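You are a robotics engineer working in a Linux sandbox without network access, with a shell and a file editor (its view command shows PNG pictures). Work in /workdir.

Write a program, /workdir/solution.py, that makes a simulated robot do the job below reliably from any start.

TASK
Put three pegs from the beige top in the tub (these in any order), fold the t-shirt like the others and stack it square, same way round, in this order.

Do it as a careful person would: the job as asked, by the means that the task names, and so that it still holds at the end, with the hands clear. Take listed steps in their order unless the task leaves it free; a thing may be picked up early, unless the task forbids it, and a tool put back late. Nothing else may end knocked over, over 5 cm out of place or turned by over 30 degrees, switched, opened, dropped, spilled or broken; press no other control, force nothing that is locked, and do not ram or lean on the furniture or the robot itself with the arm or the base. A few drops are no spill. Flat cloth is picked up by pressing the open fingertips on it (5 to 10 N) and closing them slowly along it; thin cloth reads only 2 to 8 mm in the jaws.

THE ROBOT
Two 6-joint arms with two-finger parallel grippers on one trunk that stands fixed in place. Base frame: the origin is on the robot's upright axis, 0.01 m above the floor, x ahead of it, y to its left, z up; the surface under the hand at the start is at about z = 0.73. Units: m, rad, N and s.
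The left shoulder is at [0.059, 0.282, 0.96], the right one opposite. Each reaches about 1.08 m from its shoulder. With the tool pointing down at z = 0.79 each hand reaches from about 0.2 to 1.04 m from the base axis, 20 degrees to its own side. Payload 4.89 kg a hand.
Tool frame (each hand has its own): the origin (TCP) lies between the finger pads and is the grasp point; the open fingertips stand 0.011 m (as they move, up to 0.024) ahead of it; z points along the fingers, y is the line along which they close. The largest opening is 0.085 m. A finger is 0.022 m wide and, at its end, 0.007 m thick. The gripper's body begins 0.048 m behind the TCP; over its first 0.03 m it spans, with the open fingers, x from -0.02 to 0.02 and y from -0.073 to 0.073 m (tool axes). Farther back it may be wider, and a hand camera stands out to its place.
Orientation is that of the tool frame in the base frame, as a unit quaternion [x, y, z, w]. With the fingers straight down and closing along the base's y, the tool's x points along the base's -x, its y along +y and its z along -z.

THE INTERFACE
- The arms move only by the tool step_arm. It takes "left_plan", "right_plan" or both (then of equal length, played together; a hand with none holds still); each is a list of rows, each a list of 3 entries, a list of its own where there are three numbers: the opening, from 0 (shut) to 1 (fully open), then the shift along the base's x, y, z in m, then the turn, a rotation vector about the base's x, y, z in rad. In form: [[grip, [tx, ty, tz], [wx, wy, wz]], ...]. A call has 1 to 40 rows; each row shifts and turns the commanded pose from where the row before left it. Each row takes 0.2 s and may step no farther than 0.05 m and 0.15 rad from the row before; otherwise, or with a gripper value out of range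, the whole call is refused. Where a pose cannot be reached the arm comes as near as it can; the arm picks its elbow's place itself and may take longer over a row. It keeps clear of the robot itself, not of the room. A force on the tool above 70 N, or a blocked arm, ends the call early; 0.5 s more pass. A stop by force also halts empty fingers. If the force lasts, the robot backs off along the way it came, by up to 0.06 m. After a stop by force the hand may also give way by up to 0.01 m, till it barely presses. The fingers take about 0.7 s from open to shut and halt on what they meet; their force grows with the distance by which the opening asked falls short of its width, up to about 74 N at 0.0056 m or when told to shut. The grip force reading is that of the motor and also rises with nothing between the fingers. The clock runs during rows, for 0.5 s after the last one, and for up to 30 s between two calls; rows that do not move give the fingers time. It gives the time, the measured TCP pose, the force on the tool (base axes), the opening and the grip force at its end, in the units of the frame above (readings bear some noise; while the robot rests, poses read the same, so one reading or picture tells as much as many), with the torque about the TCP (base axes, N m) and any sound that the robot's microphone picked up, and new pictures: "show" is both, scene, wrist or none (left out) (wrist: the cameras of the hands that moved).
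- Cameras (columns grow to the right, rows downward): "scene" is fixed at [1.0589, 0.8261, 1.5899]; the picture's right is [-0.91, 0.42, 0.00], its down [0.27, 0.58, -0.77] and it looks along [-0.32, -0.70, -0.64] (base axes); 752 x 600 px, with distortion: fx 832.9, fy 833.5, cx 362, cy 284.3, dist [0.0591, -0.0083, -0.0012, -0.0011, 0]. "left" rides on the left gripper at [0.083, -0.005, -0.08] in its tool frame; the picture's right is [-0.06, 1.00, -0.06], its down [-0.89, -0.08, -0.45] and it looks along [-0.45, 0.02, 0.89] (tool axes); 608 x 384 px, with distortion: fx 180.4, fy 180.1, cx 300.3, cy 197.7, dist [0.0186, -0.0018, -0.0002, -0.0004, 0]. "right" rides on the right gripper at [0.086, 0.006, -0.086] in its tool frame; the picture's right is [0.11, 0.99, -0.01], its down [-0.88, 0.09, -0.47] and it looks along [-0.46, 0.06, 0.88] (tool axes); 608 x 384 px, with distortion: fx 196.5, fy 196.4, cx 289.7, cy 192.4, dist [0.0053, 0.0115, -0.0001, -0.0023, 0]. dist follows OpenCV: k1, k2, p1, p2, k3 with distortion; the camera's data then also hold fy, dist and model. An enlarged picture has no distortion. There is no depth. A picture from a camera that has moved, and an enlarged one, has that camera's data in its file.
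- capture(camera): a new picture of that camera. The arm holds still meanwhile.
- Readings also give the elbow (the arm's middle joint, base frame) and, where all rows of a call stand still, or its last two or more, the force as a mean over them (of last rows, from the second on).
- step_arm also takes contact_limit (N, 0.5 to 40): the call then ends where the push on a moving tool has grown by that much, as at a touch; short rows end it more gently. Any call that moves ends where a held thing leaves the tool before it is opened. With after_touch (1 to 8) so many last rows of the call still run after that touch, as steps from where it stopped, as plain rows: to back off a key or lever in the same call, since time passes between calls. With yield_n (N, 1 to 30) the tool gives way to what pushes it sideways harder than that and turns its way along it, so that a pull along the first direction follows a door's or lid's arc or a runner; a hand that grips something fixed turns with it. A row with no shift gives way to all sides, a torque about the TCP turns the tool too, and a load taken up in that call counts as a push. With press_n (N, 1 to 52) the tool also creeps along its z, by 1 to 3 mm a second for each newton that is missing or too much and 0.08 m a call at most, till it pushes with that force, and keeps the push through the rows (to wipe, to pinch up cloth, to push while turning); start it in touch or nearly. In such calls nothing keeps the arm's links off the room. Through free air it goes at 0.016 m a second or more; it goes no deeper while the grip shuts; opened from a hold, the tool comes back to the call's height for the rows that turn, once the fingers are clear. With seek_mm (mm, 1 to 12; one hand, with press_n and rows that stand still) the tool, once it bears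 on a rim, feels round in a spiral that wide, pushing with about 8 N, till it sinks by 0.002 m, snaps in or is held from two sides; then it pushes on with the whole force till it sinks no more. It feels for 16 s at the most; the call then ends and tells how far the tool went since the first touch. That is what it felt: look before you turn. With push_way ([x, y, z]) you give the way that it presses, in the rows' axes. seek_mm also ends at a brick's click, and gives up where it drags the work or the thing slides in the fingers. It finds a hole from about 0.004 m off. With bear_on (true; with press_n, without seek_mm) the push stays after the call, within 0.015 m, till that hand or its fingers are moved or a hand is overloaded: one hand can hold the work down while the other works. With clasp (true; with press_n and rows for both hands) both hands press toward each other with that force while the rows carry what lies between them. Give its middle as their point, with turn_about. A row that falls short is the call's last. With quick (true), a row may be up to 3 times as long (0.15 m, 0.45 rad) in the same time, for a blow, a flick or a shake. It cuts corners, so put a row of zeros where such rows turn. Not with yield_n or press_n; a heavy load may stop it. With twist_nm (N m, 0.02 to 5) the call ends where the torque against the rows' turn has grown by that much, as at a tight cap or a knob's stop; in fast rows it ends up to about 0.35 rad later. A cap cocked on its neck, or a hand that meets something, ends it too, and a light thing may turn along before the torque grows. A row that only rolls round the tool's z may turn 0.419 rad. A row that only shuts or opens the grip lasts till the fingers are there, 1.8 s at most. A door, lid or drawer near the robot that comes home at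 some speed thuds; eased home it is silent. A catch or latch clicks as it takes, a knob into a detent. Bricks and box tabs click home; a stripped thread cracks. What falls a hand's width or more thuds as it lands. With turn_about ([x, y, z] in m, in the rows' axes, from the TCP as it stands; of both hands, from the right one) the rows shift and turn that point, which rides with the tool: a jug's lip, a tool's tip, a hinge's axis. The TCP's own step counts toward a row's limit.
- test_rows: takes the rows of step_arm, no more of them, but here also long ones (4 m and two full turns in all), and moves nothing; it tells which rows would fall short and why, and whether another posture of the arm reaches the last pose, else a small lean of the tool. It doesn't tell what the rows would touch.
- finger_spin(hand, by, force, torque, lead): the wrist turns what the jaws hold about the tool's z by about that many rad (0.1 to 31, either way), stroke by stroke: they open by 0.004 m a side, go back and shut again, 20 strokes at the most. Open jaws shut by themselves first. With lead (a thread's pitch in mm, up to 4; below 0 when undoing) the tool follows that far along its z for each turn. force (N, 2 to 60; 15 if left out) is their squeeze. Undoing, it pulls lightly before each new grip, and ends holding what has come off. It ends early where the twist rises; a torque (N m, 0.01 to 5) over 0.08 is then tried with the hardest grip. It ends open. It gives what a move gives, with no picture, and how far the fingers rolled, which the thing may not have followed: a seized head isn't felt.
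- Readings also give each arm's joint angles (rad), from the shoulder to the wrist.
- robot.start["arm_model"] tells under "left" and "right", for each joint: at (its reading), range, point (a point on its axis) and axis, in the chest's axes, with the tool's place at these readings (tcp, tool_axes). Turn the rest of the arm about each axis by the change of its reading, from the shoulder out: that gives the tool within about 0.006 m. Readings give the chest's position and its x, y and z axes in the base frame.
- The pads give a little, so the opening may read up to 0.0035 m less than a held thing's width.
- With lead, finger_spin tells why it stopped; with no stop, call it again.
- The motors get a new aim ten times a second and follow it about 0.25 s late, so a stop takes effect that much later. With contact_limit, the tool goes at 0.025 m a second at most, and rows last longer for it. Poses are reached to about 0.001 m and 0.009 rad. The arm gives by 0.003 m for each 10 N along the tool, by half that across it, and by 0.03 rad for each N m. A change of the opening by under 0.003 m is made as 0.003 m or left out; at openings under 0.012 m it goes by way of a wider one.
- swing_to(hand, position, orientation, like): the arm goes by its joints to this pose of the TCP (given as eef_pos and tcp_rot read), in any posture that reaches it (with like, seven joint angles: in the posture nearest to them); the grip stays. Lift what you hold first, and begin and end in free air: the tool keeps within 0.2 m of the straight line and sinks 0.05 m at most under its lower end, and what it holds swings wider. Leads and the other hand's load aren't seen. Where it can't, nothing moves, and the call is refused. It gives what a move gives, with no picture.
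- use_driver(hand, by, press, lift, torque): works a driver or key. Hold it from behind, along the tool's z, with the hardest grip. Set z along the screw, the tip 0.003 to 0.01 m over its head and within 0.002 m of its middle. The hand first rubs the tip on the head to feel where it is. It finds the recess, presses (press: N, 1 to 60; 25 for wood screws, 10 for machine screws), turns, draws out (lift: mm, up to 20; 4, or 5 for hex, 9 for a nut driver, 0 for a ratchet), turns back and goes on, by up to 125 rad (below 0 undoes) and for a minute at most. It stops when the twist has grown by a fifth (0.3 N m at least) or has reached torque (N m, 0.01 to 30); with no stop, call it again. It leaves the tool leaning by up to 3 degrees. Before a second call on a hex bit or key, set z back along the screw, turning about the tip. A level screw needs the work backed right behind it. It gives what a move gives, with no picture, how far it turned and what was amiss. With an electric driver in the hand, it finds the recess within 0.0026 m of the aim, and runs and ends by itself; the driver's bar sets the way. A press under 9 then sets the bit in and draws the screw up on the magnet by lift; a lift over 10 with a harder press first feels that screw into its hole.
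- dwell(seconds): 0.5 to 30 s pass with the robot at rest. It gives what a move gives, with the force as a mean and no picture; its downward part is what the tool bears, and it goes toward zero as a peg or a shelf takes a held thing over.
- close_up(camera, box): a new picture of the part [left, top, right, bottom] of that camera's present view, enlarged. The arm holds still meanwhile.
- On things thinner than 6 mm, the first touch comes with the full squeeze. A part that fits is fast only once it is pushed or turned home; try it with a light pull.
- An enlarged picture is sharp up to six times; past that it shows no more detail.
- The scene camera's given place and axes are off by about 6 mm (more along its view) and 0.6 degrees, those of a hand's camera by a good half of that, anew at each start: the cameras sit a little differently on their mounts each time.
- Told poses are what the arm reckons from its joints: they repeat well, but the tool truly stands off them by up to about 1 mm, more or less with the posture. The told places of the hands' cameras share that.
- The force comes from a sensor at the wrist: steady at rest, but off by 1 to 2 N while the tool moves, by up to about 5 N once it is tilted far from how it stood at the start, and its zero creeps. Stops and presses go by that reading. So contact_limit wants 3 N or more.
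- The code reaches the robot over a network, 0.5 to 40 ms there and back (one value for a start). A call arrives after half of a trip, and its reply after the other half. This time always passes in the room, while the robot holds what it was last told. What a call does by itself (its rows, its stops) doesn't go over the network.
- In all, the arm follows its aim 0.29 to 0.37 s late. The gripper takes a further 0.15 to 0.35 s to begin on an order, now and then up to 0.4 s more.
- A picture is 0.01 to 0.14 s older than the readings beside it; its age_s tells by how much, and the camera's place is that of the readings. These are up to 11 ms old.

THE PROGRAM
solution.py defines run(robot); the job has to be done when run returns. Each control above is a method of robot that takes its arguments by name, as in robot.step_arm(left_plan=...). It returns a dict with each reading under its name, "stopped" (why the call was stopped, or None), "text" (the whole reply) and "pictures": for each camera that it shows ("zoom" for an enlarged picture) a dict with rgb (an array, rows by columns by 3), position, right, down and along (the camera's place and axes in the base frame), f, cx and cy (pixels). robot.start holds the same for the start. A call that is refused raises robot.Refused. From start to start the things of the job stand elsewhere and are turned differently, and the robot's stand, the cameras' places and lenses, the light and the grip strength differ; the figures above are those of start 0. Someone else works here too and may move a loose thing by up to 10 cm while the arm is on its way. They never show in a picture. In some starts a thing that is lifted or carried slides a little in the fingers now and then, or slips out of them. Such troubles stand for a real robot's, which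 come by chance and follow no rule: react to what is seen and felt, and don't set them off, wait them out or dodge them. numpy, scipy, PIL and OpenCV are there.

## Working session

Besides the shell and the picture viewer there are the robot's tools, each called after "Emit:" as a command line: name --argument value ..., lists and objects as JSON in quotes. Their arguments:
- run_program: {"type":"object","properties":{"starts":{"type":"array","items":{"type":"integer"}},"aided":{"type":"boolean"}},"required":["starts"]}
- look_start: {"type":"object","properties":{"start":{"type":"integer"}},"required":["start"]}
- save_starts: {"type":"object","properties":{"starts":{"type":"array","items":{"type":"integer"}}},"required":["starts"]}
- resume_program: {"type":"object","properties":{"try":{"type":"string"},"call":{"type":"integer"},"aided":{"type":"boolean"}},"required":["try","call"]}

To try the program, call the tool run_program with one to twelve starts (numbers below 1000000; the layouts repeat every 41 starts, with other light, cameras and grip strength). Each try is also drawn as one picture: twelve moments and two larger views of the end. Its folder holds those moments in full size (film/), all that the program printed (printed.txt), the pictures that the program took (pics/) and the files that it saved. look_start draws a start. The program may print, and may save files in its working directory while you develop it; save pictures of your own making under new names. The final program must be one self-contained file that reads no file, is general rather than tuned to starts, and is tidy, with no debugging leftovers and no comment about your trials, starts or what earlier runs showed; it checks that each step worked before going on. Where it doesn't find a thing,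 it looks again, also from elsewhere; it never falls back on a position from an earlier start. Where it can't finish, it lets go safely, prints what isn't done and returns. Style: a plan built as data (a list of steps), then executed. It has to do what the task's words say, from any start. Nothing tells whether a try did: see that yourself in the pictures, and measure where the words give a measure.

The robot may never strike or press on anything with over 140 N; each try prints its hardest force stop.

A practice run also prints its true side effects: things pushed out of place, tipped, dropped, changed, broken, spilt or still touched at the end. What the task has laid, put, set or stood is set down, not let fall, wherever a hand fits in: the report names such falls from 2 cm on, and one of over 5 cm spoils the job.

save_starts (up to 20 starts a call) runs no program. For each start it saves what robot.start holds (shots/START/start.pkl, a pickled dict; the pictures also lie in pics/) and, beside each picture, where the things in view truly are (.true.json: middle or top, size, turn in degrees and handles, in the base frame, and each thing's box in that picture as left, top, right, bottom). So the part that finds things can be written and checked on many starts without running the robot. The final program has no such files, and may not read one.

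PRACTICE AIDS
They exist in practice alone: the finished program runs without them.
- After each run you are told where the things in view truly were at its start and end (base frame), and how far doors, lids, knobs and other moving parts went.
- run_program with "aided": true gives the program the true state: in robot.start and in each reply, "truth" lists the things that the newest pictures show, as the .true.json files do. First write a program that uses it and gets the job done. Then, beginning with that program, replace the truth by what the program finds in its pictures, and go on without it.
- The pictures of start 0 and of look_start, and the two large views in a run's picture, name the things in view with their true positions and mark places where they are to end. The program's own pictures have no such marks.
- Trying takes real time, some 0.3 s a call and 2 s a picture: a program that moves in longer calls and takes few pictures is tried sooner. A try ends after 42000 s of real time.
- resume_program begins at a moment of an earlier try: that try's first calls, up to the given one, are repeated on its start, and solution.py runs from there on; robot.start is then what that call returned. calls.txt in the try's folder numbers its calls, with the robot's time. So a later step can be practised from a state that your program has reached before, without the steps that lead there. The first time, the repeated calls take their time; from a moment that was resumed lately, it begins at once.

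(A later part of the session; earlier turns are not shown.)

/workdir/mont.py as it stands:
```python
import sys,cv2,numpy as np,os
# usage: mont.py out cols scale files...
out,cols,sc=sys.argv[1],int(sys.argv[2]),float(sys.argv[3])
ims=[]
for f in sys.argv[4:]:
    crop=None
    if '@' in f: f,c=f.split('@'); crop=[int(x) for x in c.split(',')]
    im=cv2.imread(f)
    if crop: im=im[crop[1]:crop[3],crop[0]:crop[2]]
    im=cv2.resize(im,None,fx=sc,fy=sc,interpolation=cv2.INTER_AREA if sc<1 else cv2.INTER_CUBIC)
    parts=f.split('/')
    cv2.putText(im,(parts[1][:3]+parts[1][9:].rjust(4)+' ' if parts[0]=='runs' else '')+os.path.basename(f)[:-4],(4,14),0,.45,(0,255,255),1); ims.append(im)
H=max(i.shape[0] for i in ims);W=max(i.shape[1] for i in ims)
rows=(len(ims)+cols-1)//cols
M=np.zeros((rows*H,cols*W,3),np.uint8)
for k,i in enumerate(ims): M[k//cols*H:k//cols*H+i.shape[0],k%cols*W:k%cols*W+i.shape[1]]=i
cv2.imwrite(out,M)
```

View /workdir/pics/m0.png

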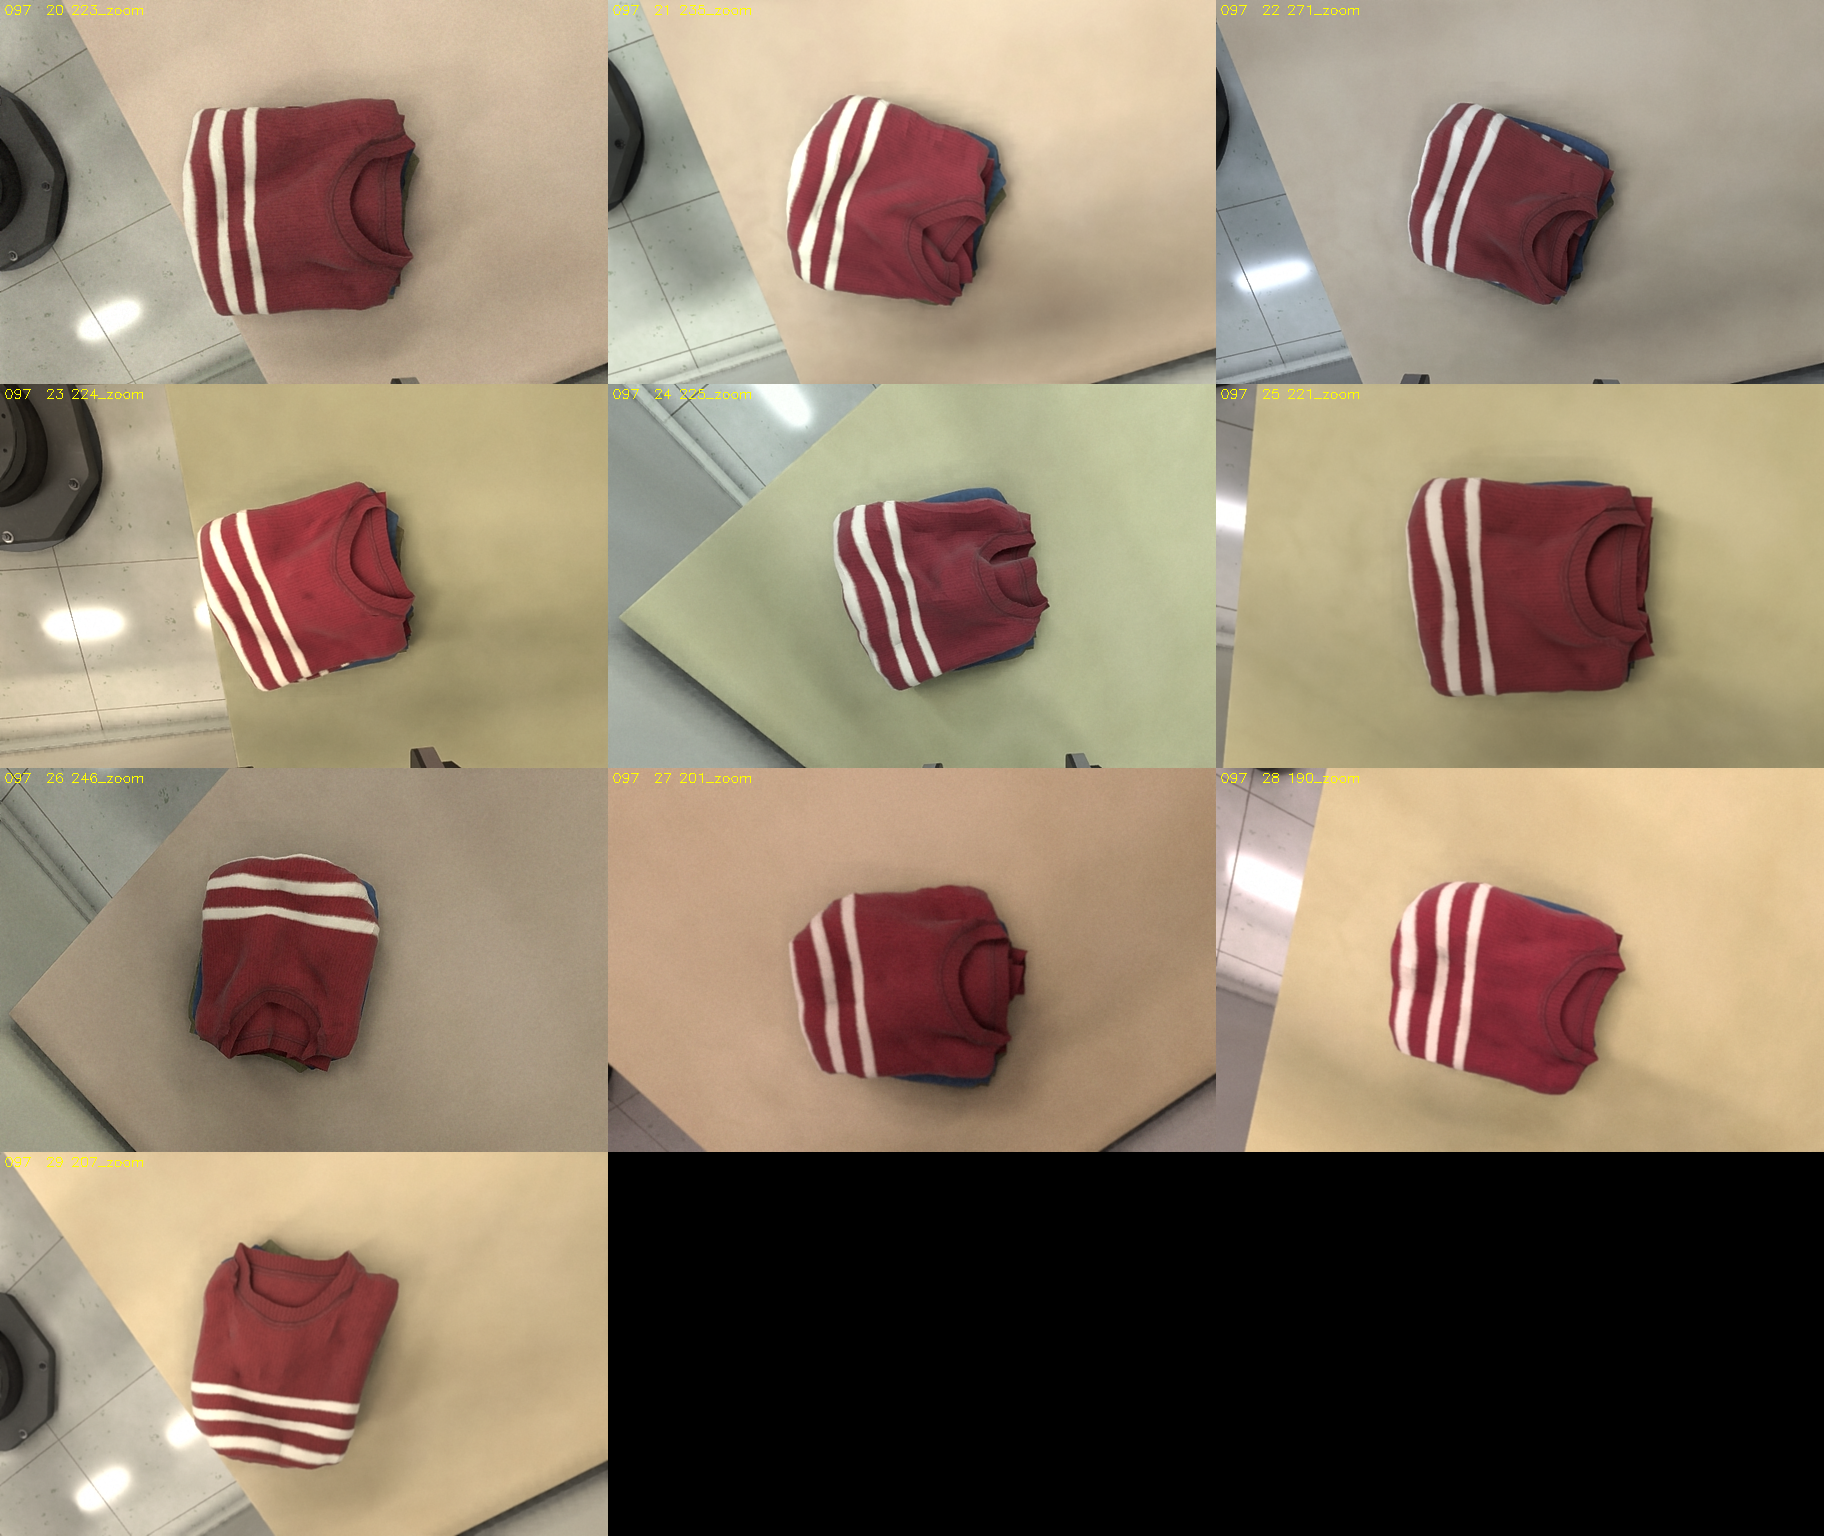

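View /workdir/runs/097_start24/film.png

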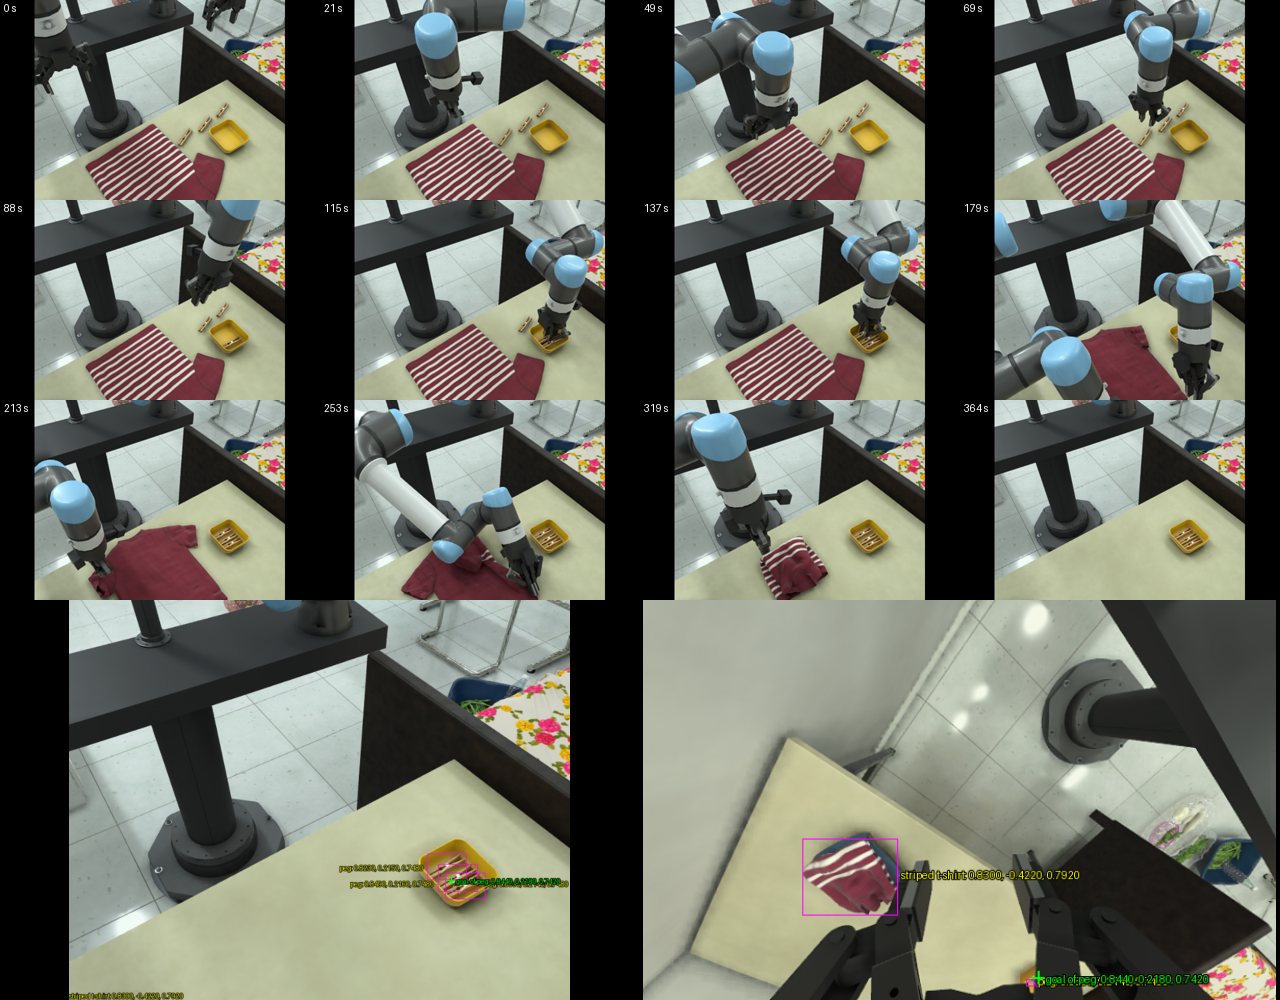

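```bash
cd /workdir && cat build.py rs.py; ls dev; tail -45 runs/097_start24/calls.txt | cut -c1-170; ls runs/097_start24/pics | tail -40
```

```text
import sys,pickle,glob
# build.py final | build.py "variants dict by start" [snap] [extra files]
src=''.join(open(f).read() for f in sorted(glob.glob('/workdir/src/*.py')))
if sys.argv[1]=='final': src=''.join(l for l in src.splitlines(True) if not l.lstrip().startswith('note('))
else:
    V=eval(sys.argv[1]); V2={pickle.load(open(f'/workdir/shots/{i}/start.pkl','rb'))['pictures']['scene']['f']:v for i,v in V.items()}
    assert len(V2)==len(V)
    src+=f'\nVARIANTS={V2!r}\nSNAP={len(sys.argv)>2 and sys.argv[2]=="1"}\n'+open('/workdir/dev/hooks.py').read()+''.join(open(f).read() for f in sys.argv[3:])
open('/workdir/solution.py','w').write(src); compile(src,'solution.py','exec')
import sys,glob,pickle,re,os,numpy as np
# rs.py RUN step "variants" snap [last step]: solution that goes on from the first call of a step in the tries of RUN
run,step,V=sys.argv[1],sys.argv[2],eval(sys.argv[3]); snap=len(sys.argv)>4 and sys.argv[4]=='1'; stop=sys.argv[5] if len(sys.argv)>5 else None
ST={}
for d in sorted(glob.glob(f'runs/{run}_*')):
    st=int(d.split('start')[1]); log=open(d+'/log.txt').read()
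    m=re.search(r'^\[(\d+)\] '+step+r'[/ ]',log,re.M)
    if not m: continue
    n=int(m[1])-1
    x=pickle.load(open(sorted(glob.glob(d+f'/v*_{step}.pkl'))[0],'rb')); x.pop('truth')
    clock=float(open(d+'/calls.txt').read().split('\n%d '%n)[1].split()[0])
    x['fv']=float(re.search(r'fence \[ *\S+ +([-\d.]+)',log)[1]); x['K']=V.get(st,V.get('all',{}))
    p=re.search(r'packet \(\(([\d.]+)\), \(([\d.]+)',log); x['packet']=p and (float(p[1]),float(p[2]))
    ST[clock]=x; print(os.path.basename(d),n,end='; ')
os.system(f'python3 build.py "{{}}" {int(snap)}')
open('solution.py','a').write(f'''
from numpy import array
ST={ST!r}
def _restore(j):
    x=ST[min(ST,key=lambda c:abs(c-j.arms.reading['clock']))]
    j.z=x['z0']; j.table=Frame(*x['table']); j.tub=Box(Frame(*x['tub']),.1,.1); j.pile=Box(Frame(*x['pile']),.169,.152)
    if 'back' in x: j.lie=Frame(*x['back']); j.shirt_at=j.lie.at(.18,0)
    else: j.shirt_at=j.table.at(.2,0)
    if x['packet'] and 'back' in x: j.packet=Box(j.lie.moved(x['packet'][0]/2),*x['packet'])
    j.arms.fence=j.table.moved(.25,x['fv'],np.pi/2)
    for h in HANDS: j.arms.mounts[h].error=x['err'][h]
_n=[s.__name__ for _,s in PLAN]
PLAN=[('restore',_restore)]+PLAN[_n.index({step!r}):{f"_n.index({stop!r})+1" if stop else ""}]
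'''+''.join(open(f).read() for f in os.environ.get('X','').split()))
common.py
e1.py
e2.py
e3.py
ed.py
endsheet.py
fin.py
fronts.py
hemf.py
hooks.py
joints.py
last.sh
lastrel.sh
lib0.py
moved.py
obs_solution.py
offl.py
p95.py
piles.py
pk.py
probe_wall.py
rel.py
release.py
release_upright.py
relsheet.sh
rep.sh
rl.py
side.py
sides.py
steep.py
stepstack.py
stepstack2.py
stepstack3.py
stepstack4.py
t_see.py
takeshot.py
tmp.py
tops.py
tubs.py
vis.py
vp99.py
146 259.2 s step_arm
147 263.3 s step_arm
148 263.4 s close_up
149 267.2 s step_arm
150 268.0 s step_arm
151 271.8 s step_arm
152 275.6 s step_arm
153 276.8 s step_arm
154 278.4 s step_arm
155 282.7 s step_arm
156 282.7 s close_up
157 284.6 s step_arm
158 284.6 s close_up
159 289.0 s step_arm
160 292.4 s step_arm
161 293.4 s step_arm
162 297.6 s step_arm
163 299.0 s step_arm
164 302.2 s step_arm
165 302.3 s capture
166 302.3 s capture
167 306.0 s step_arm
168 307.2 s step_arm
169 309.0 s step_arm
170 313.5 s step_arm
171 319.4 s step_arm
172 319.5 s close_up
173 322.8 s step_arm
174 322.8 s close_up
175 327.3 s step_arm
176 329.9 s step_arm
177 333.5 s step_arm
178 335.3 s step_arm
179 335.3 s close_up
180 335.4 s test_rows
181 341.0 s step_arm
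182 342.6 s step_arm
183 344.6 s step_arm
184 350.6 s step_arm
185 355.2 s step_arm
186 357.4 s step_arm
187 359.6 s step_arm
188 361.0 s step_arm
189 361.0 s close_up
190 363.9 s step_arm
115_zoom.json
115_zoom.png
119_zoom.json
119_zoom.png
121_zoom.json
121_zoom.png
123_zoom.json
123_zoom.png
138_zoom.json
138_zoom.png
140_zoom.json
140_zoom.png
148_zoom.json
148_zoom.png
153_zoom.json
153_zoom.png
157_zoom.json
157_zoom.png
160_zoom.json
160_zoom.png
169_zoom.json
169_zoom.png
178_zoom.json
178_zoom.png
188_zoom.json
188_zoom.png
190_zoom.json
190_zoom.png
198_left.json
198_left.png
199_right.json
199_right.png
206_zoom.json
206_zoom.png
208_zoom.json
208_zoom.png
213_zoom.json
213_zoom.png
225_zoom.json
225_zoom.png
```

```bash
cd /workdir && rm -f pics/m0.png; files=""; for s in 21 24 28 29 20; do fs=$(ls runs/097_start$s/pics/*_zoom.png | tail -5); set -- $fs; l=$(ls runs/097_start$s/pics/*_left.png | tail -1); files="$files $1 $2 $5"; done; python3 mont.py pics/m0.png 3 1.0 $files
```

```text
(no output)
```

View /workdir/pics/m0.png

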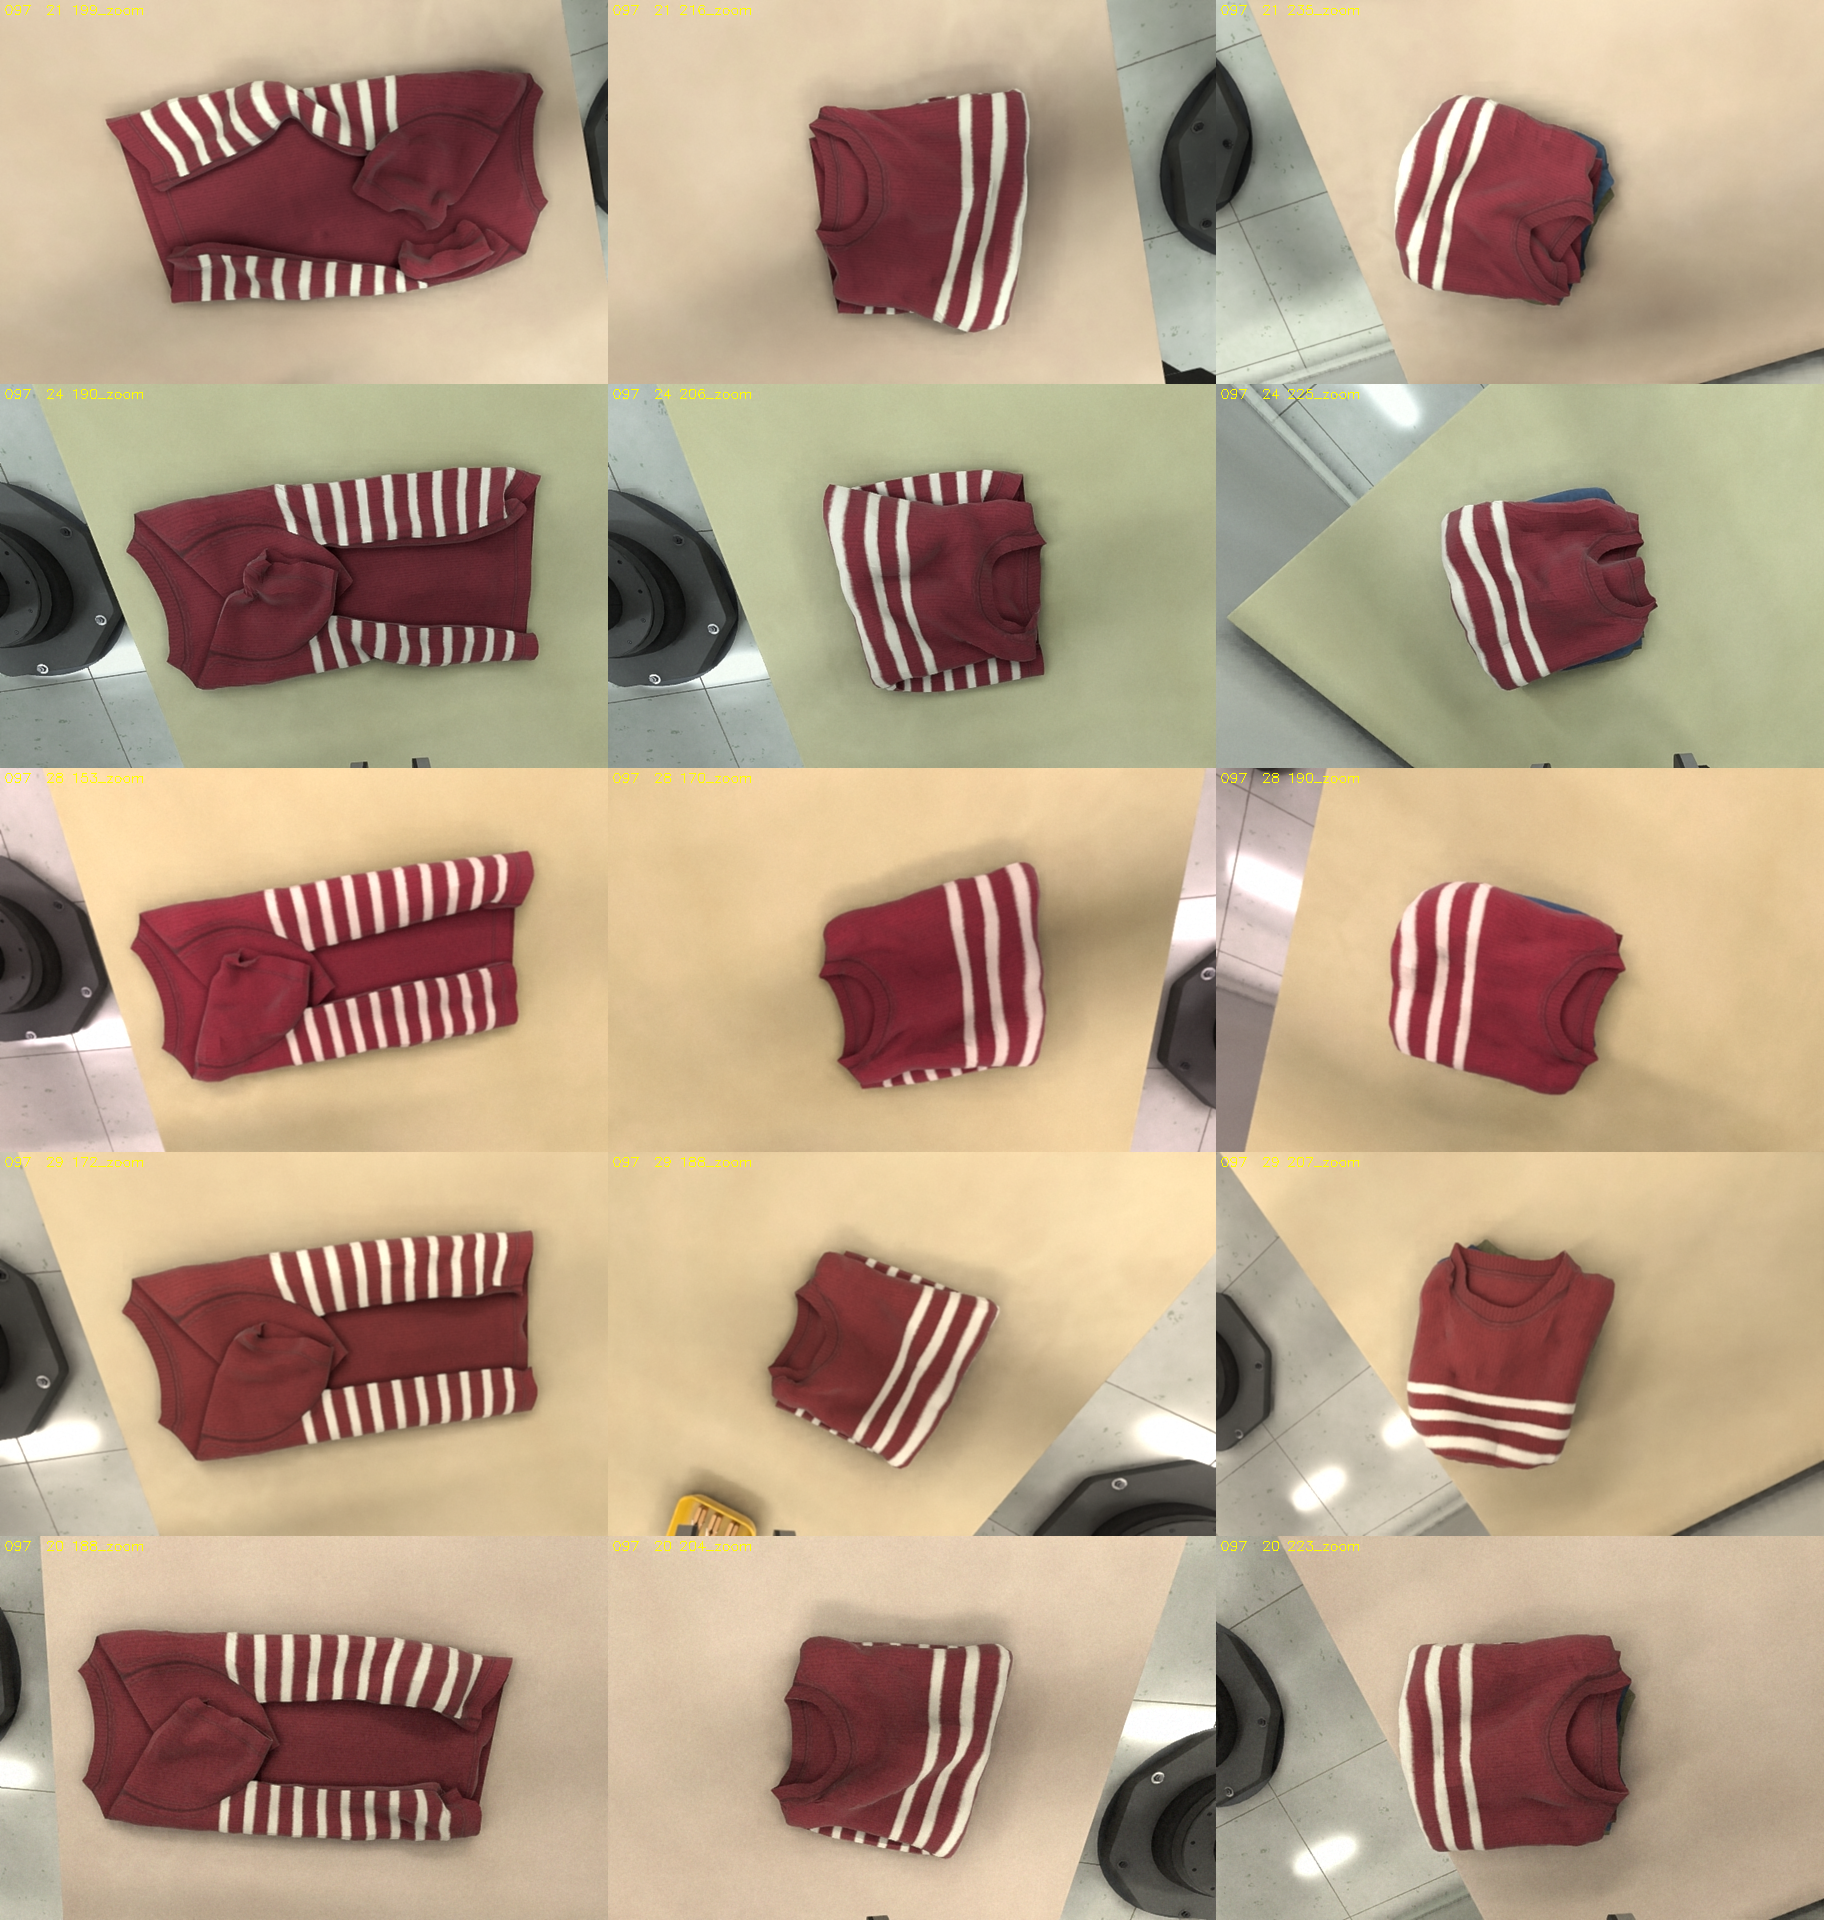

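```bash
cd /workdir && cp solution.py old/final_097.py && cat dev/hooks.py dev/fin.py dev/pk.py dev/last.sh dev/endsheet.py; grep -n "note(" src/*.py | cut -c1-200; python3 build.py "{}"
```

```text
# ---- development hooks
import time as _time, pickle as _pickle, sys as _sys, traceback as _tb
_run = run
class _Spy:
    def __init__(s, robot):
        s.r = robot; s.start = robot.start; s.Refused = robot.Refused; s.n = 0; s.t0 = _time.time(); s.log = open('log.txt', 'w', buffering=1); s.truth = None; s.k = 0
    def note(s, *a):
        import re; print(re.sub(r'(\d\.\d{4})\d+', r'\1', ' '.join(map(str, a)).replace('np.float64', '')), file=s.log)
    def where(s):
        return '/'.join(f.name for f in _tb.extract_stack() if hasattr(Job, f.name) and f.name not in ('travel', '__init__'))
    def __getattr__(s, name):
        def call(**k):
            w = s.where()
            cloth = name == 'step_arm' and not w.startswith(('survey', 'stow')) and 'look' not in w and w and (any(0 < k[p][-1][0] < .2 or k[p][-1][0] == 0 for p in k if p.endswith('_plan')))
            L = getattr(s.r, name)(**k); s.n += 1
            if L.get('truth'): s.truth = L['truth']
            if name == 'step_arm':
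                s.note(f"[{s.n}] {w} t={L['clock']:.1f} w={_time.time()-s.t0:.0f}", *[f"| {h[0]} {L[h+'_eef_pos']} F{L[h+'_contact_force']} g{L[h+'_finger_gap']} {L[h+'_grip_force']}" for h in HANDS if h+'_plan' in k], (L['stopped'] or '')[:150])
                if SNAP and not w.startswith(('survey', 'stow')) and 'look' not in w and any(k[p][-1][0] == 0 and L[p[:-5]+'_finger_gap'] > .0005 for p in k if p.endswith('_plan')):
                    p = s.r.capture(camera='scene')['pictures']['scene']; s.n += 1
                    cv2.imwrite(f's{s.n:03d}_{w.split("/")[0]}.jpg', p['rgb'][:, :, ::-1])
            return L
        return call
_view = Job.view
def _view2(self, hand, points, height, zoom=True):
    v = _view(self, hand, points, height, zoom); s = self.arms.robot
    im = v.rgb[:, :, ::-1].copy(); im[~v.seen] //= 2
    name = f'v{s.n:03d}_{s.where().split("/")[0]}'
    cv2.imwrite(name + '.jpg', im, [1, 93])
    _pickle.dump(dict(corner=v.corner, z=v.z, eye=v.eye, hand=hand, truth=s.truth, err={h: self.arms.mounts[h].error for h in HANDS}, z0=self.z,
        **{k: (f.origin, f.yaw) for k, f in (('table', self.table), ('back', self.lie), ('pile', self.pile and self.pile.frame), ('tub', self.tub and self.tub.frame)) if f}), open(name + '.pkl', 'wb'))
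    s.note('   view', name, hand, np.round(v.eye, 3))
    return v
Job.view = _view2
def run(robot):
    spy = _Spy(robot)
    K.update(VARIANTS.get(robot.start['pictures'].get('scene',{}).get('f'), {})) if 'K' in globals() else 0
    globals()['note'] = spy.note
    jobs = []; init = Job.__init__
    def init2(self, r): init(self, r); jobs.append(self)
    Job.__init__ = init2
    try: _run(spy)
    finally:
        j = jobs[0]
        spy.note('z', j.z, 'table', j.table and (j.table.origin, j.table.yaw), 'pile', j.pile and (j.pile.frame.origin, j.pile.frame.yaw, j.pile[1:]), 'err', {h: np.round(j.arms.mounts[h].error*1000, 1) for h in HANDS})

_pl=Arms._play
def _pl2(self,rows,**o):
    want={h:self.tool(h)[0]+np.sum([r[1] for r in rows[h]],0) for h in rows}
    r=_pl(self,rows,**o)
    for h in rows:
        e=self.tool(h)[0]-want[h]
        if not r and 'press_n' not in o and length(e)>.006: note('SHORT',h,np.round(e,3),self.reading[h+'_joint angles'],self.reading[h+'_elbow'],round(pose_stretch(h,self.pose(h)),3),self.reading['text'][:400].replace('\n',' ').split('clock')[0])
    return r
Arms._play=_pl2
import sys,glob,pickle,numpy as np
for d in sorted(glob.glob(f'runs/{sys.argv[1]}_*'),key=lambda d:int(d.split('start')[1].split('_')[0])):
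    f=sorted(glob.glob(d+'/v*check_stack.pkl'))
    if not f: continue
    x=pickle.load(open(f[-1],'rb')); t=x['truth']
    if not t: continue
    t=t['things'] if isinstance(t,dict) else t
    if len(sys.argv)>2: print(t); break
    s=[a for a in t if a['name']=='striped t-shirt'][0]; b=[a for a in t if 'blue' in a['name']]
    o,y=x['pile']; R=np.array([[np.cos(y),np.sin(y)],[-np.sin(y),np.cos(y)]])
    loc=lambda P:np.round(1000*np.column_stack([(np.atleast_2d(P)[:,:2]-o)@R.T,np.atleast_2d(P)[:,2]-x['z0']])).astype(int).tolist()
    print(d.split('start')[1],'c',*loc(s['centre']),'size',s.get('size'),'hem',*loc(s['own_corners'][:2]),'cuffs',*loc(s['own_corners'][2:]),'neck',*loc(s['neck']),'top',round(1000*(s['top_z']-x['z0'])),'blue',b and loc(b[0]['centre']))
import sys,glob,pickle,re,numpy as np
exec(open('/workdir/src/a_geom.py').read())
D=sorted(glob.glob('runs/[0-9]*'))[-int(sys.argv[1]):] if len(sys.argv[1])<3 else sorted(glob.glob(f'runs/{sys.argv[1]}_*'))
for d in D:
    f=sorted(glob.glob(d+'/v*fold_half.pkl'))
    if not f: continue
    x=pickle.load(open(f[-1],'rb')); t=x['truth']
    m=re.search(r'^packet.*',open(d+'/log.txt').read(),re.M)
    if not t or not m: continue
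    L,W,u,v,y=map(float,re.findall(r'-?\d+\.\d*(?:e-\d+)?',m[0]))
    F=Frame(*x['table']).moved(u,v,y).moved(L/2)
    s=[a for a in t if a['name']=='striped t-shirt'][0]
    loc=lambda P:np.round(1000*np.column_stack([F.local(np.atleast_2d(P)[:,:2]),np.atleast_2d(P)[:,2]-x['z0']])).astype(int).tolist()
    print(d[5:],round(L,3),round(W,3),'hem',*loc(s['own_corners'][:2]),'cuffs',*loc(s['own_corners'][2:]),'neck',*loc(s['neck']),'top',round(1000*(s['top_z']-x['z0'])))
# last.sh N scale: sheet of the last N run folders
cd /workdir; rm -f runs/A01_*; for d in $(ls -d runs/[0-9]* | tail -$1); do ln -sfn /workdir/$d runs/A01_start${d##*start}; done; bash dev/rep.sh A01 ${2:-1.0}; echo; ./lg.sh A01 "^packet" | grep -v == | cut -c1-30 | tr '\n' ' '; rm runs/A01_*
import sys,glob,cv2,numpy as np,os
# endsheet.py run scale [starts]: strip, packet and stacked result per start
run,sc=sys.argv[1],float(sys.argv[2]); only=sys.argv[3:]; T=[]
for d in sorted(glob.glob(f'runs/{run}_*'),key=lambda d:int(d.split('start')[1].split('_')[0])):
    st=d.split('start')[1]
    if only and st not in only: continue
    h=sorted(glob.glob(d+'/v*fold_half.jpg')); c=sorted(glob.glob(d+'/v*check_stack.jpg'))
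    def crop(f,a,b):
        if not f: return np.zeros((a,b,3),np.uint8)
        im=cv2.imread(f[0]).astype(int); m=(im[...,2]>1.5*im[...,1])&(im[...,2]>60); m=cv2.morphologyEx(m.astype(np.uint8),cv2.MORPH_OPEN,np.ones((5,5)))
        p=np.argwhere(m); c=(p.min(0)+p.max(0))//2 if len(p) else np.array(im.shape[:2])//2
        im=np.pad(im,((300,300),(300,300),(0,0))).astype(np.uint8); c=c+300
        return im[c[0]-a//2:c[0]+a//2,c[1]-b//2:c[1]+b//2]
    t=np.hstack([crop(h[-4:-3],480,230),np.vstack([crop(h[-1:],240,240),crop(c[-1:],240,240)])])
    t=cv2.resize(np.clip(t*1.25,0,255).astype(np.uint8),None,fx=sc,fy=sc,interpolation=cv2.INTER_AREA if sc<1 else cv2.INTER_CUBIC); cv2.putText(t,st,(2,16),0,.6,(255,0,0),2); T.append(np.pad(t,((0,3),(0,3),(0,0))))
n=int(os.environ.get('PER',4))
while len(T)%n: T.append(T[0]*0)
cv2.imwrite('pics/m0.png',np.vstack([np.hstack(T[i:i+n]) for i in range(0,len(T),n)]))
src/d_job.py:96:        note("fence", self.table.local(self.arms.fence.origin))
src/d_job.py:129:            note("springs", len(inside), "laid", laid)
src/d_job.py:215:            note("yellow", within, astray)
src/d_job.py:325:            note("corner", depth)
src/d_job.py:338:                note("front cuff", side, folds)
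src/d_job.py:347:            note("hem margin", margin)
src/d_job.py:369:        note("lane", right, left)
src/d_job.py:406:            note("settle margin", margin, right, left)
src/d_job.py:417:                note("cuff", side, spans(edge * [1, side], [0.11, 0.135])[:, 1])
src/d_job.py:424:                note("dragged", dragged)
src/d_job.py:453:                note("strip", part.__name__, np.round(1000 * spans(edge, (0.04, 0.11, 0.18, 0.26, 0.33))).astype(int).tolist())
src/d_job.py:485:        note("turn_in", hand, np.round(lie.local(lie.origin + grasp[4:]), 2), np.round(lie.local(lie.origin + leaned(hand, end)[4:]), 2))
src/d_job.py:520:            note("grips", grips)
src/d_job.py:556:        note("hem", corners)
src/d_job.py:565:        note("packet", packet[1:], self.table.local(self.lie.origin), self.lie.yaw - self.table.yaw)
src/d_job.py:613:                note("choice", choice, overhang)
src/d_job.py:654:        note("result", np.round(fit_folded(edge, 0)[1:], 3), np.round(1000 * beyond.T.ravel()), round(fit_folded(edge, 0).frame.yaw, 2), "pile", np.round(pile[1:], 3))
```

Emit:
run_program --starts '[20,21,22,24,26,27,28,29]' --aided true

```text
start 20: the program ran to its end; ended at 408 s after 205 calls; force stops 0; side effects: none; picture: runs/098_start20/film.png
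truly, at the start (base frame, m): peg middle [0.749, 0.03, 0.744], turned -83.0 degrees; shirt tub top [0.885, 0.038, 0.743], turned -108.0 degrees; peg middle [0.77, -0.079, 0.744], turned -114.0 degrees; peg middle [0.805, 0.114, 0.744], turned -71.0 degrees; striped t-shirt middle [0.844, -0.256, 0.742], its own corners (two of the hem, then the upper outer ends) [[0.67, -0.114, 0.741], [0.659, -0.383, 0.743], [0.93, -0.458, 0.741], [0.951, -0.069, 0.74]], the middle of its top edge [0.996, -0.247, 0.74], 100% lying open; tub middle [0.885, 0.038, 0.755], turned -108.0 degrees; folded blue t-shirt middle [0.685, -0.574, 0.768]; folded green t-shirt middle [0.687, -0.582, 0.748]
truly, at the end (base frame, m): peg middle [0.909, 0.033, 0.748], turned -109.0 degrees; shirt tub top [0.885, 0.038, 0.743], turned -108.0 degrees; peg middle [0.889, 0.04, 0.748], turned -109.0 degrees; peg middle [0.866, 0.045, 0.748], turned -108.0 degrees; striped t-shirt middle [0.677, -0.567, 0.797], its own corners (two of the hem, then the upper outer ends) [[0.782, -0.567, 0.786], [0.742, -0.592, 0.808], [0.695, -0.564, 0.787], [0.652, -0.601, 0.808]], the middle of its top edge [0.744, -0.62, 0.8], 25% lying open; folded blue t-shirt middle [0.684, -0.573, 0.767]; folded green t-shirt middle [0.687, -0.581, 0.748]
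The shirt is stacked, its edges within 3 mm of the pile's.

start 21: the program ran to its end; ended at 393 s after 204 calls; force stops 0; side effects: none; picture: runs/098_start21/film.png
truly, at the start (base frame, m): peg middle [0.754, -0.009, 0.737], turned -70.0 degrees; shirt tub top [0.897, -0.065, 0.736], turned -110.0 degrees; peg middle [0.725, -0.164, 0.737], turned -140.0 degrees; peg middle [0.81, -0.021, 0.737], turned -101.0 degrees; striped t-shirt middle [0.807, -0.36, 0.735], its own corners (two of the hem, then the upper outer ends) [[0.649, -0.197, 0.735], [0.605, -0.463, 0.737], [0.859, -0.581, 0.736], [0.927, -0.168, 0.736]], the middle of its top edge [0.965, -0.386, 0.734], 100% lying open; folded blue t-shirt middle [0.675, -0.68, 0.762]; folded green t-shirt middle [0.675, -0.689, 0.742]
truly, at the end (base frame, m): peg middle [0.922, -0.069, 0.741], turned -110.0 degrees; shirt tub top [0.897, -0.065, 0.736], turned -110.0 degrees; peg middle [0.903, -0.062, 0.741], turned -110.0 degrees; peg middle [0.881, -0.053, 0.741], turned -110.0 degrees; striped t-shirt middle [0.667, -0.672, 0.787], its own corners (two of the hem, then the upper outer ends) [[0.742, -0.7, 0.786], [0.715, -0.734, 0.782], [0.631, -0.717, 0.785], [0.665, -0.694, 0.792]], the middle of its top edge [0.724, -0.734, 0.783], 25% lying open
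The shirt is stacked, its edges within 2 mm of the pile's.

start 22: the program ran to its end; ended at 460 s after 217 calls; force stops 0; side effects: none; picture: runs/098_start22/film.png
truly, at the start (base frame, m): peg middle [0.812, -0.012, 0.744], turned -78.0 degrees; shirt tub top [0.881, -0.084, 0.744], turned -106.0 degrees; peg middle [0.809, -0.176, 0.744], turned -121.0 degrees; peg middle [0.777, -0.147, 0.744], turned -106.0 degrees; striped t-shirt middle [0.816, -0.361, 0.742], its own corners (two of the hem, then the upper outer ends) [[0.649, -0.205, 0.742], [0.765, -0.377, 0.758], [0.867, -0.583, 0.742], [0.928, -0.17, 0.742]], the middle of its top edge [0.97, -0.387, 0.741], 97% lying open
truly, at the end (base frame, m): peg middle [0.907, -0.09, 0.749], turned -106.0 degrees; shirt tub top [0.886, -0.085, 0.744], turned -106.0 degrees; peg middle [0.889, -0.084, 0.749], turned -106.0 degrees; peg middle [0.866, -0.077, 0.749], turned -106.0 degrees; striped t-shirt middle [0.74, -0.683, 0.796], its own corners (two of the hem, then the upper outer ends) [[0.831, -0.727, 0.787], [0.783, -0.741, 0.794], [0.715, -0.72, 0.787], [0.731, -0.695, 0.796]], the middle of its top edge [0.802, -0.734, 0.81], 24% lying open
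The shirt is stacked, its edges within 7 mm of the pile's.

start 24: the program ran to its end; ended at 336 s after 176 calls; force stops 0; side effects: none; picture: runs/098_start24/film.png
truly, at the start (base frame, m): peg middle [0.757, 0.19, 0.744], turned -67.0 degrees; shirt tub top [0.844, 0.218, 0.742], turned -89.0 degrees; peg middle [0.735, 0.288, 0.744], turned -66.0 degrees; peg middle [0.767, 0.096, 0.744], turned -64.0 degrees; striped t-shirt middle [0.861, -0.074, 0.741], its own corners (two of the hem, then the upper outer ends) [[0.66, 0.03, 0.74], [0.702, -0.235, 0.743], [0.98, -0.267, 0.742], [0.915, 0.146, 0.742]], the middle of its top edge [1.02, -0.049, 0.74], 100% lying open; tub middle [0.844, 0.218, 0.754], turned -89.0 degrees; folded blue t-shirt middle [0.833, -0.414, 0.767]; folded green t-shirt middle [0.841, -0.411, 0.748]
truly, at the end (base frame, m): peg middle [0.868, 0.216, 0.748], turned -90.0 degrees; shirt tub top [0.844, 0.218, 0.742], turned -89.0 degrees; peg middle [0.849, 0.213, 0.748], turned -90.0 degrees; peg middle [0.823, 0.214, 0.748], turned -90.0 degrees; striped t-shirt middle [0.829, -0.426, 0.793], its own corners (two of the hem, then the upper outer ends) [[0.819, -0.325, 0.784], [0.896, -0.352, 0.795], [0.838, -0.415, 0.789], [0.859, -0.454, 0.793]], the middle of its top edge [0.86, -0.349, 0.799], 25% lying open
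The shirt is stacked, its edges within 2 mm of the pile's.

start 26: the program ran to its end; ended at 462 s after 221 calls; force stops 0; side effects: none; picture: runs/098_start26/film.png
truly, at the start (base frame, m): peg middle [0.74, -0.139, 0.752], turned -126.0 degrees; shirt tub top [0.869, -0.07, 0.751], turned -103.0 degrees; peg middle [0.786, -0.033, 0.752], turned -80.0 degrees; peg middle [0.7, 0.014, 0.752], turned -100.0 degrees; striped t-shirt middle [0.783, -0.347, 0.75], its own corners (two of the hem, then the upper outer ends) [[0.627, -0.193, 0.749], [0.591, -0.46, 0.75], [0.755, -0.447, 0.768], [0.907, -0.161, 0.75]], the middle of its top edge [0.941, -0.38, 0.751], 95% lying open; folded blue t-shirt middle [0.653, -0.666, 0.776]; folded green t-shirt middle [0.651, -0.674, 0.756]
truly, at the end (base frame, m): peg middle [0.895, -0.077, 0.756], turned -104.0 degrees; shirt tub top [0.869, -0.07, 0.751], turned -103.0 degrees; peg middle [0.872, -0.071, 0.756], turned -102.0 degrees; peg middle [0.85, -0.065, 0.756], turned -103.0 degrees; striped t-shirt middle [0.655, -0.664, 0.802], its own corners (two of the hem, then the upper outer ends) [[0.752, -0.746, 0.788], [0.676, -0.757, 0.8], [0.679, -0.661, 0.798], [0.616, -0.668, 0.81]], the middle of its top edge [0.686, -0.732, 0.825], 25% lying open; folded blue t-shirt middle [0.652, -0.664, 0.775]
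The shirt is stacked, its edges within 23 mm of the pile's.

start 27: the program ran to its end; ended at 321 s after 160 calls; force stops 0; side effects: none; picture: runs/098_start27/film.png
truly, at the start (base frame, m): peg middle [0.758, 0.255, 0.743], turned -106.0 degrees; shirt tub top [0.869, 0.221, 0.743], turned -80.0 degrees; peg middle [0.773, 0.149, 0.743], turned -85.0 degrees; peg middle [0.682, 0.186, 0.743], turned -62.0 degrees; striped t-shirt middle [0.866, -0.079, 0.741], its own corners (two of the hem, then the upper outer ends) [[0.665, 0.026, 0.741], [0.707, -0.24, 0.743], [0.985, -0.272, 0.742], [0.92, 0.141, 0.742]], the middle of its top edge [1.025, -0.054, 0.74], 100% lying open; tub middle [0.869, 0.221, 0.755], turned -80.0 degrees; folded blue t-shirt middle [0.932, -0.401, 0.768]; folded green t-shirt middle [0.934, -0.409, 0.748]
truly, at the end (base frame, m): peg middle [0.892, 0.221, 0.747], turned -78.0 degrees; shirt tub top [0.869, 0.22, 0.743], turned -80.0 degrees; peg middle [0.873, 0.216, 0.747], turned -78.0 degrees; peg middle [0.848, 0.212, 0.747], turned -78.0 degrees; striped t-shirt middle [0.921, -0.391, 0.793], its own corners (two of the hem, then the upper outer ends) [[1.007, -0.405, 0.791], [0.967, -0.455, 0.79], [0.962, -0.382, 0.789], [0.91, -0.425, 0.8]], the middle of its top edge [0.991, -0.443, 0.788], 27% lying open
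The shirt is stacked, its edges within 15 mm of the pile's.

start 28: the program ran to its end; ended at 315 s after 167 calls; force stops 0; side effects: none; picture: runs/098_start28/film.png
truly, at the start (base frame, m): peg middle [0.781, 0.063, 0.745], turned -139.0 degrees; shirt tub top [0.868, 0.169, 0.745], turned -89.0 degrees; peg middle [0.778, 0.201, 0.745], turned -73.0 degrees; peg middle [0.7, 0.201, 0.745], turned -125.0 degrees; striped t-shirt middle [0.855, -0.108, 0.745], its own corners (two of the hem, then the upper outer ends) [[0.664, -0.008, 0.743], [0.696, -0.275, 0.747], [0.87, -0.129, 0.763], [0.924, 0.096, 0.744]], the middle of its top edge [1.019, -0.104, 0.742], 91% lying open; tub middle [0.868, 0.169, 0.757], turned -89.0 degrees; folded blue t-shirt middle [0.852, -0.42, 0.77]; folded green t-shirt middle [0.859, -0.424, 0.75]
truly, at the end (base frame, m): peg middle [0.892, 0.169, 0.75], turned -90.0 degrees; shirt tub top [0.868, 0.169, 0.745], turned -89.0 degrees; peg middle [0.872, 0.168, 0.75], turned -90.0 degrees; peg middle [0.847, 0.169, 0.75], turned -90.0 degrees; striped t-shirt middle [0.839, -0.419, 0.793], its own corners (two of the hem, then the upper outer ends) [[0.918, -0.389, 0.799], [0.919, -0.427, 0.792], [0.875, -0.396, 0.794], [0.867, -0.46, 0.793]], the middle of its top edge [0.919, -0.391, 0.802], 28% lying open
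The shirt is stacked, its edges within 11 mm of the pile's.

start 29: the program ran to its end; ended at 373 s after 194 calls; force stops 0; side effects: none; picture: runs/098_start29/film.png
truly, at the start (base frame, m): peg middle [0.669, 0.288, 0.751], turned -49.0 degrees; shirt tub top [0.835, 0.269, 0.749], turned -77.0 degrees; peg middle [0.701, 0.318, 0.751], turned -67.0 degrees; peg middle [0.744, 0.233, 0.751], turned -101.0 degrees; striped t-shirt middle [0.854, -0.032, 0.748], its own corners (two of the hem, then the upper outer ends) [[0.766, 0.03, 0.762], [0.697, -0.194, 0.75], [0.978, -0.22, 0.748], [0.894, 0.189, 0.747]], the middle of its top edge [1.009, 0.0, 0.747], 100% lying open; folded blue t-shirt middle [0.798, -0.372, 0.774]; folded green t-shirt middle [0.806, -0.371, 0.755]; tub middle [0.835, 0.269, 0.762], turned -77.0 degrees
truly, at the end (base frame, m): peg middle [0.857, 0.277, 0.756], turned -77.0 degrees; shirt tub top [0.835, 0.269, 0.749], turned -77.0 degrees; peg middle [0.838, 0.273, 0.755], turned -78.0 degrees; peg middle [0.814, 0.266, 0.755], turned -77.0 degrees; striped t-shirt middle [0.794, -0.382, 0.801], its own corners (two of the hem, then the upper outer ends) [[0.81, -0.288, 0.798], [0.879, -0.335, 0.802], [0.806, -0.375, 0.798], [0.828, -0.399, 0.802]], the middle of its top edge [0.848, -0.318, 0.813], 26% lying open; folded blue t-shirt middle [0.797, -0.374, 0.774]
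The shirt is stacked, its edges within 7 mm of the pile's.
```

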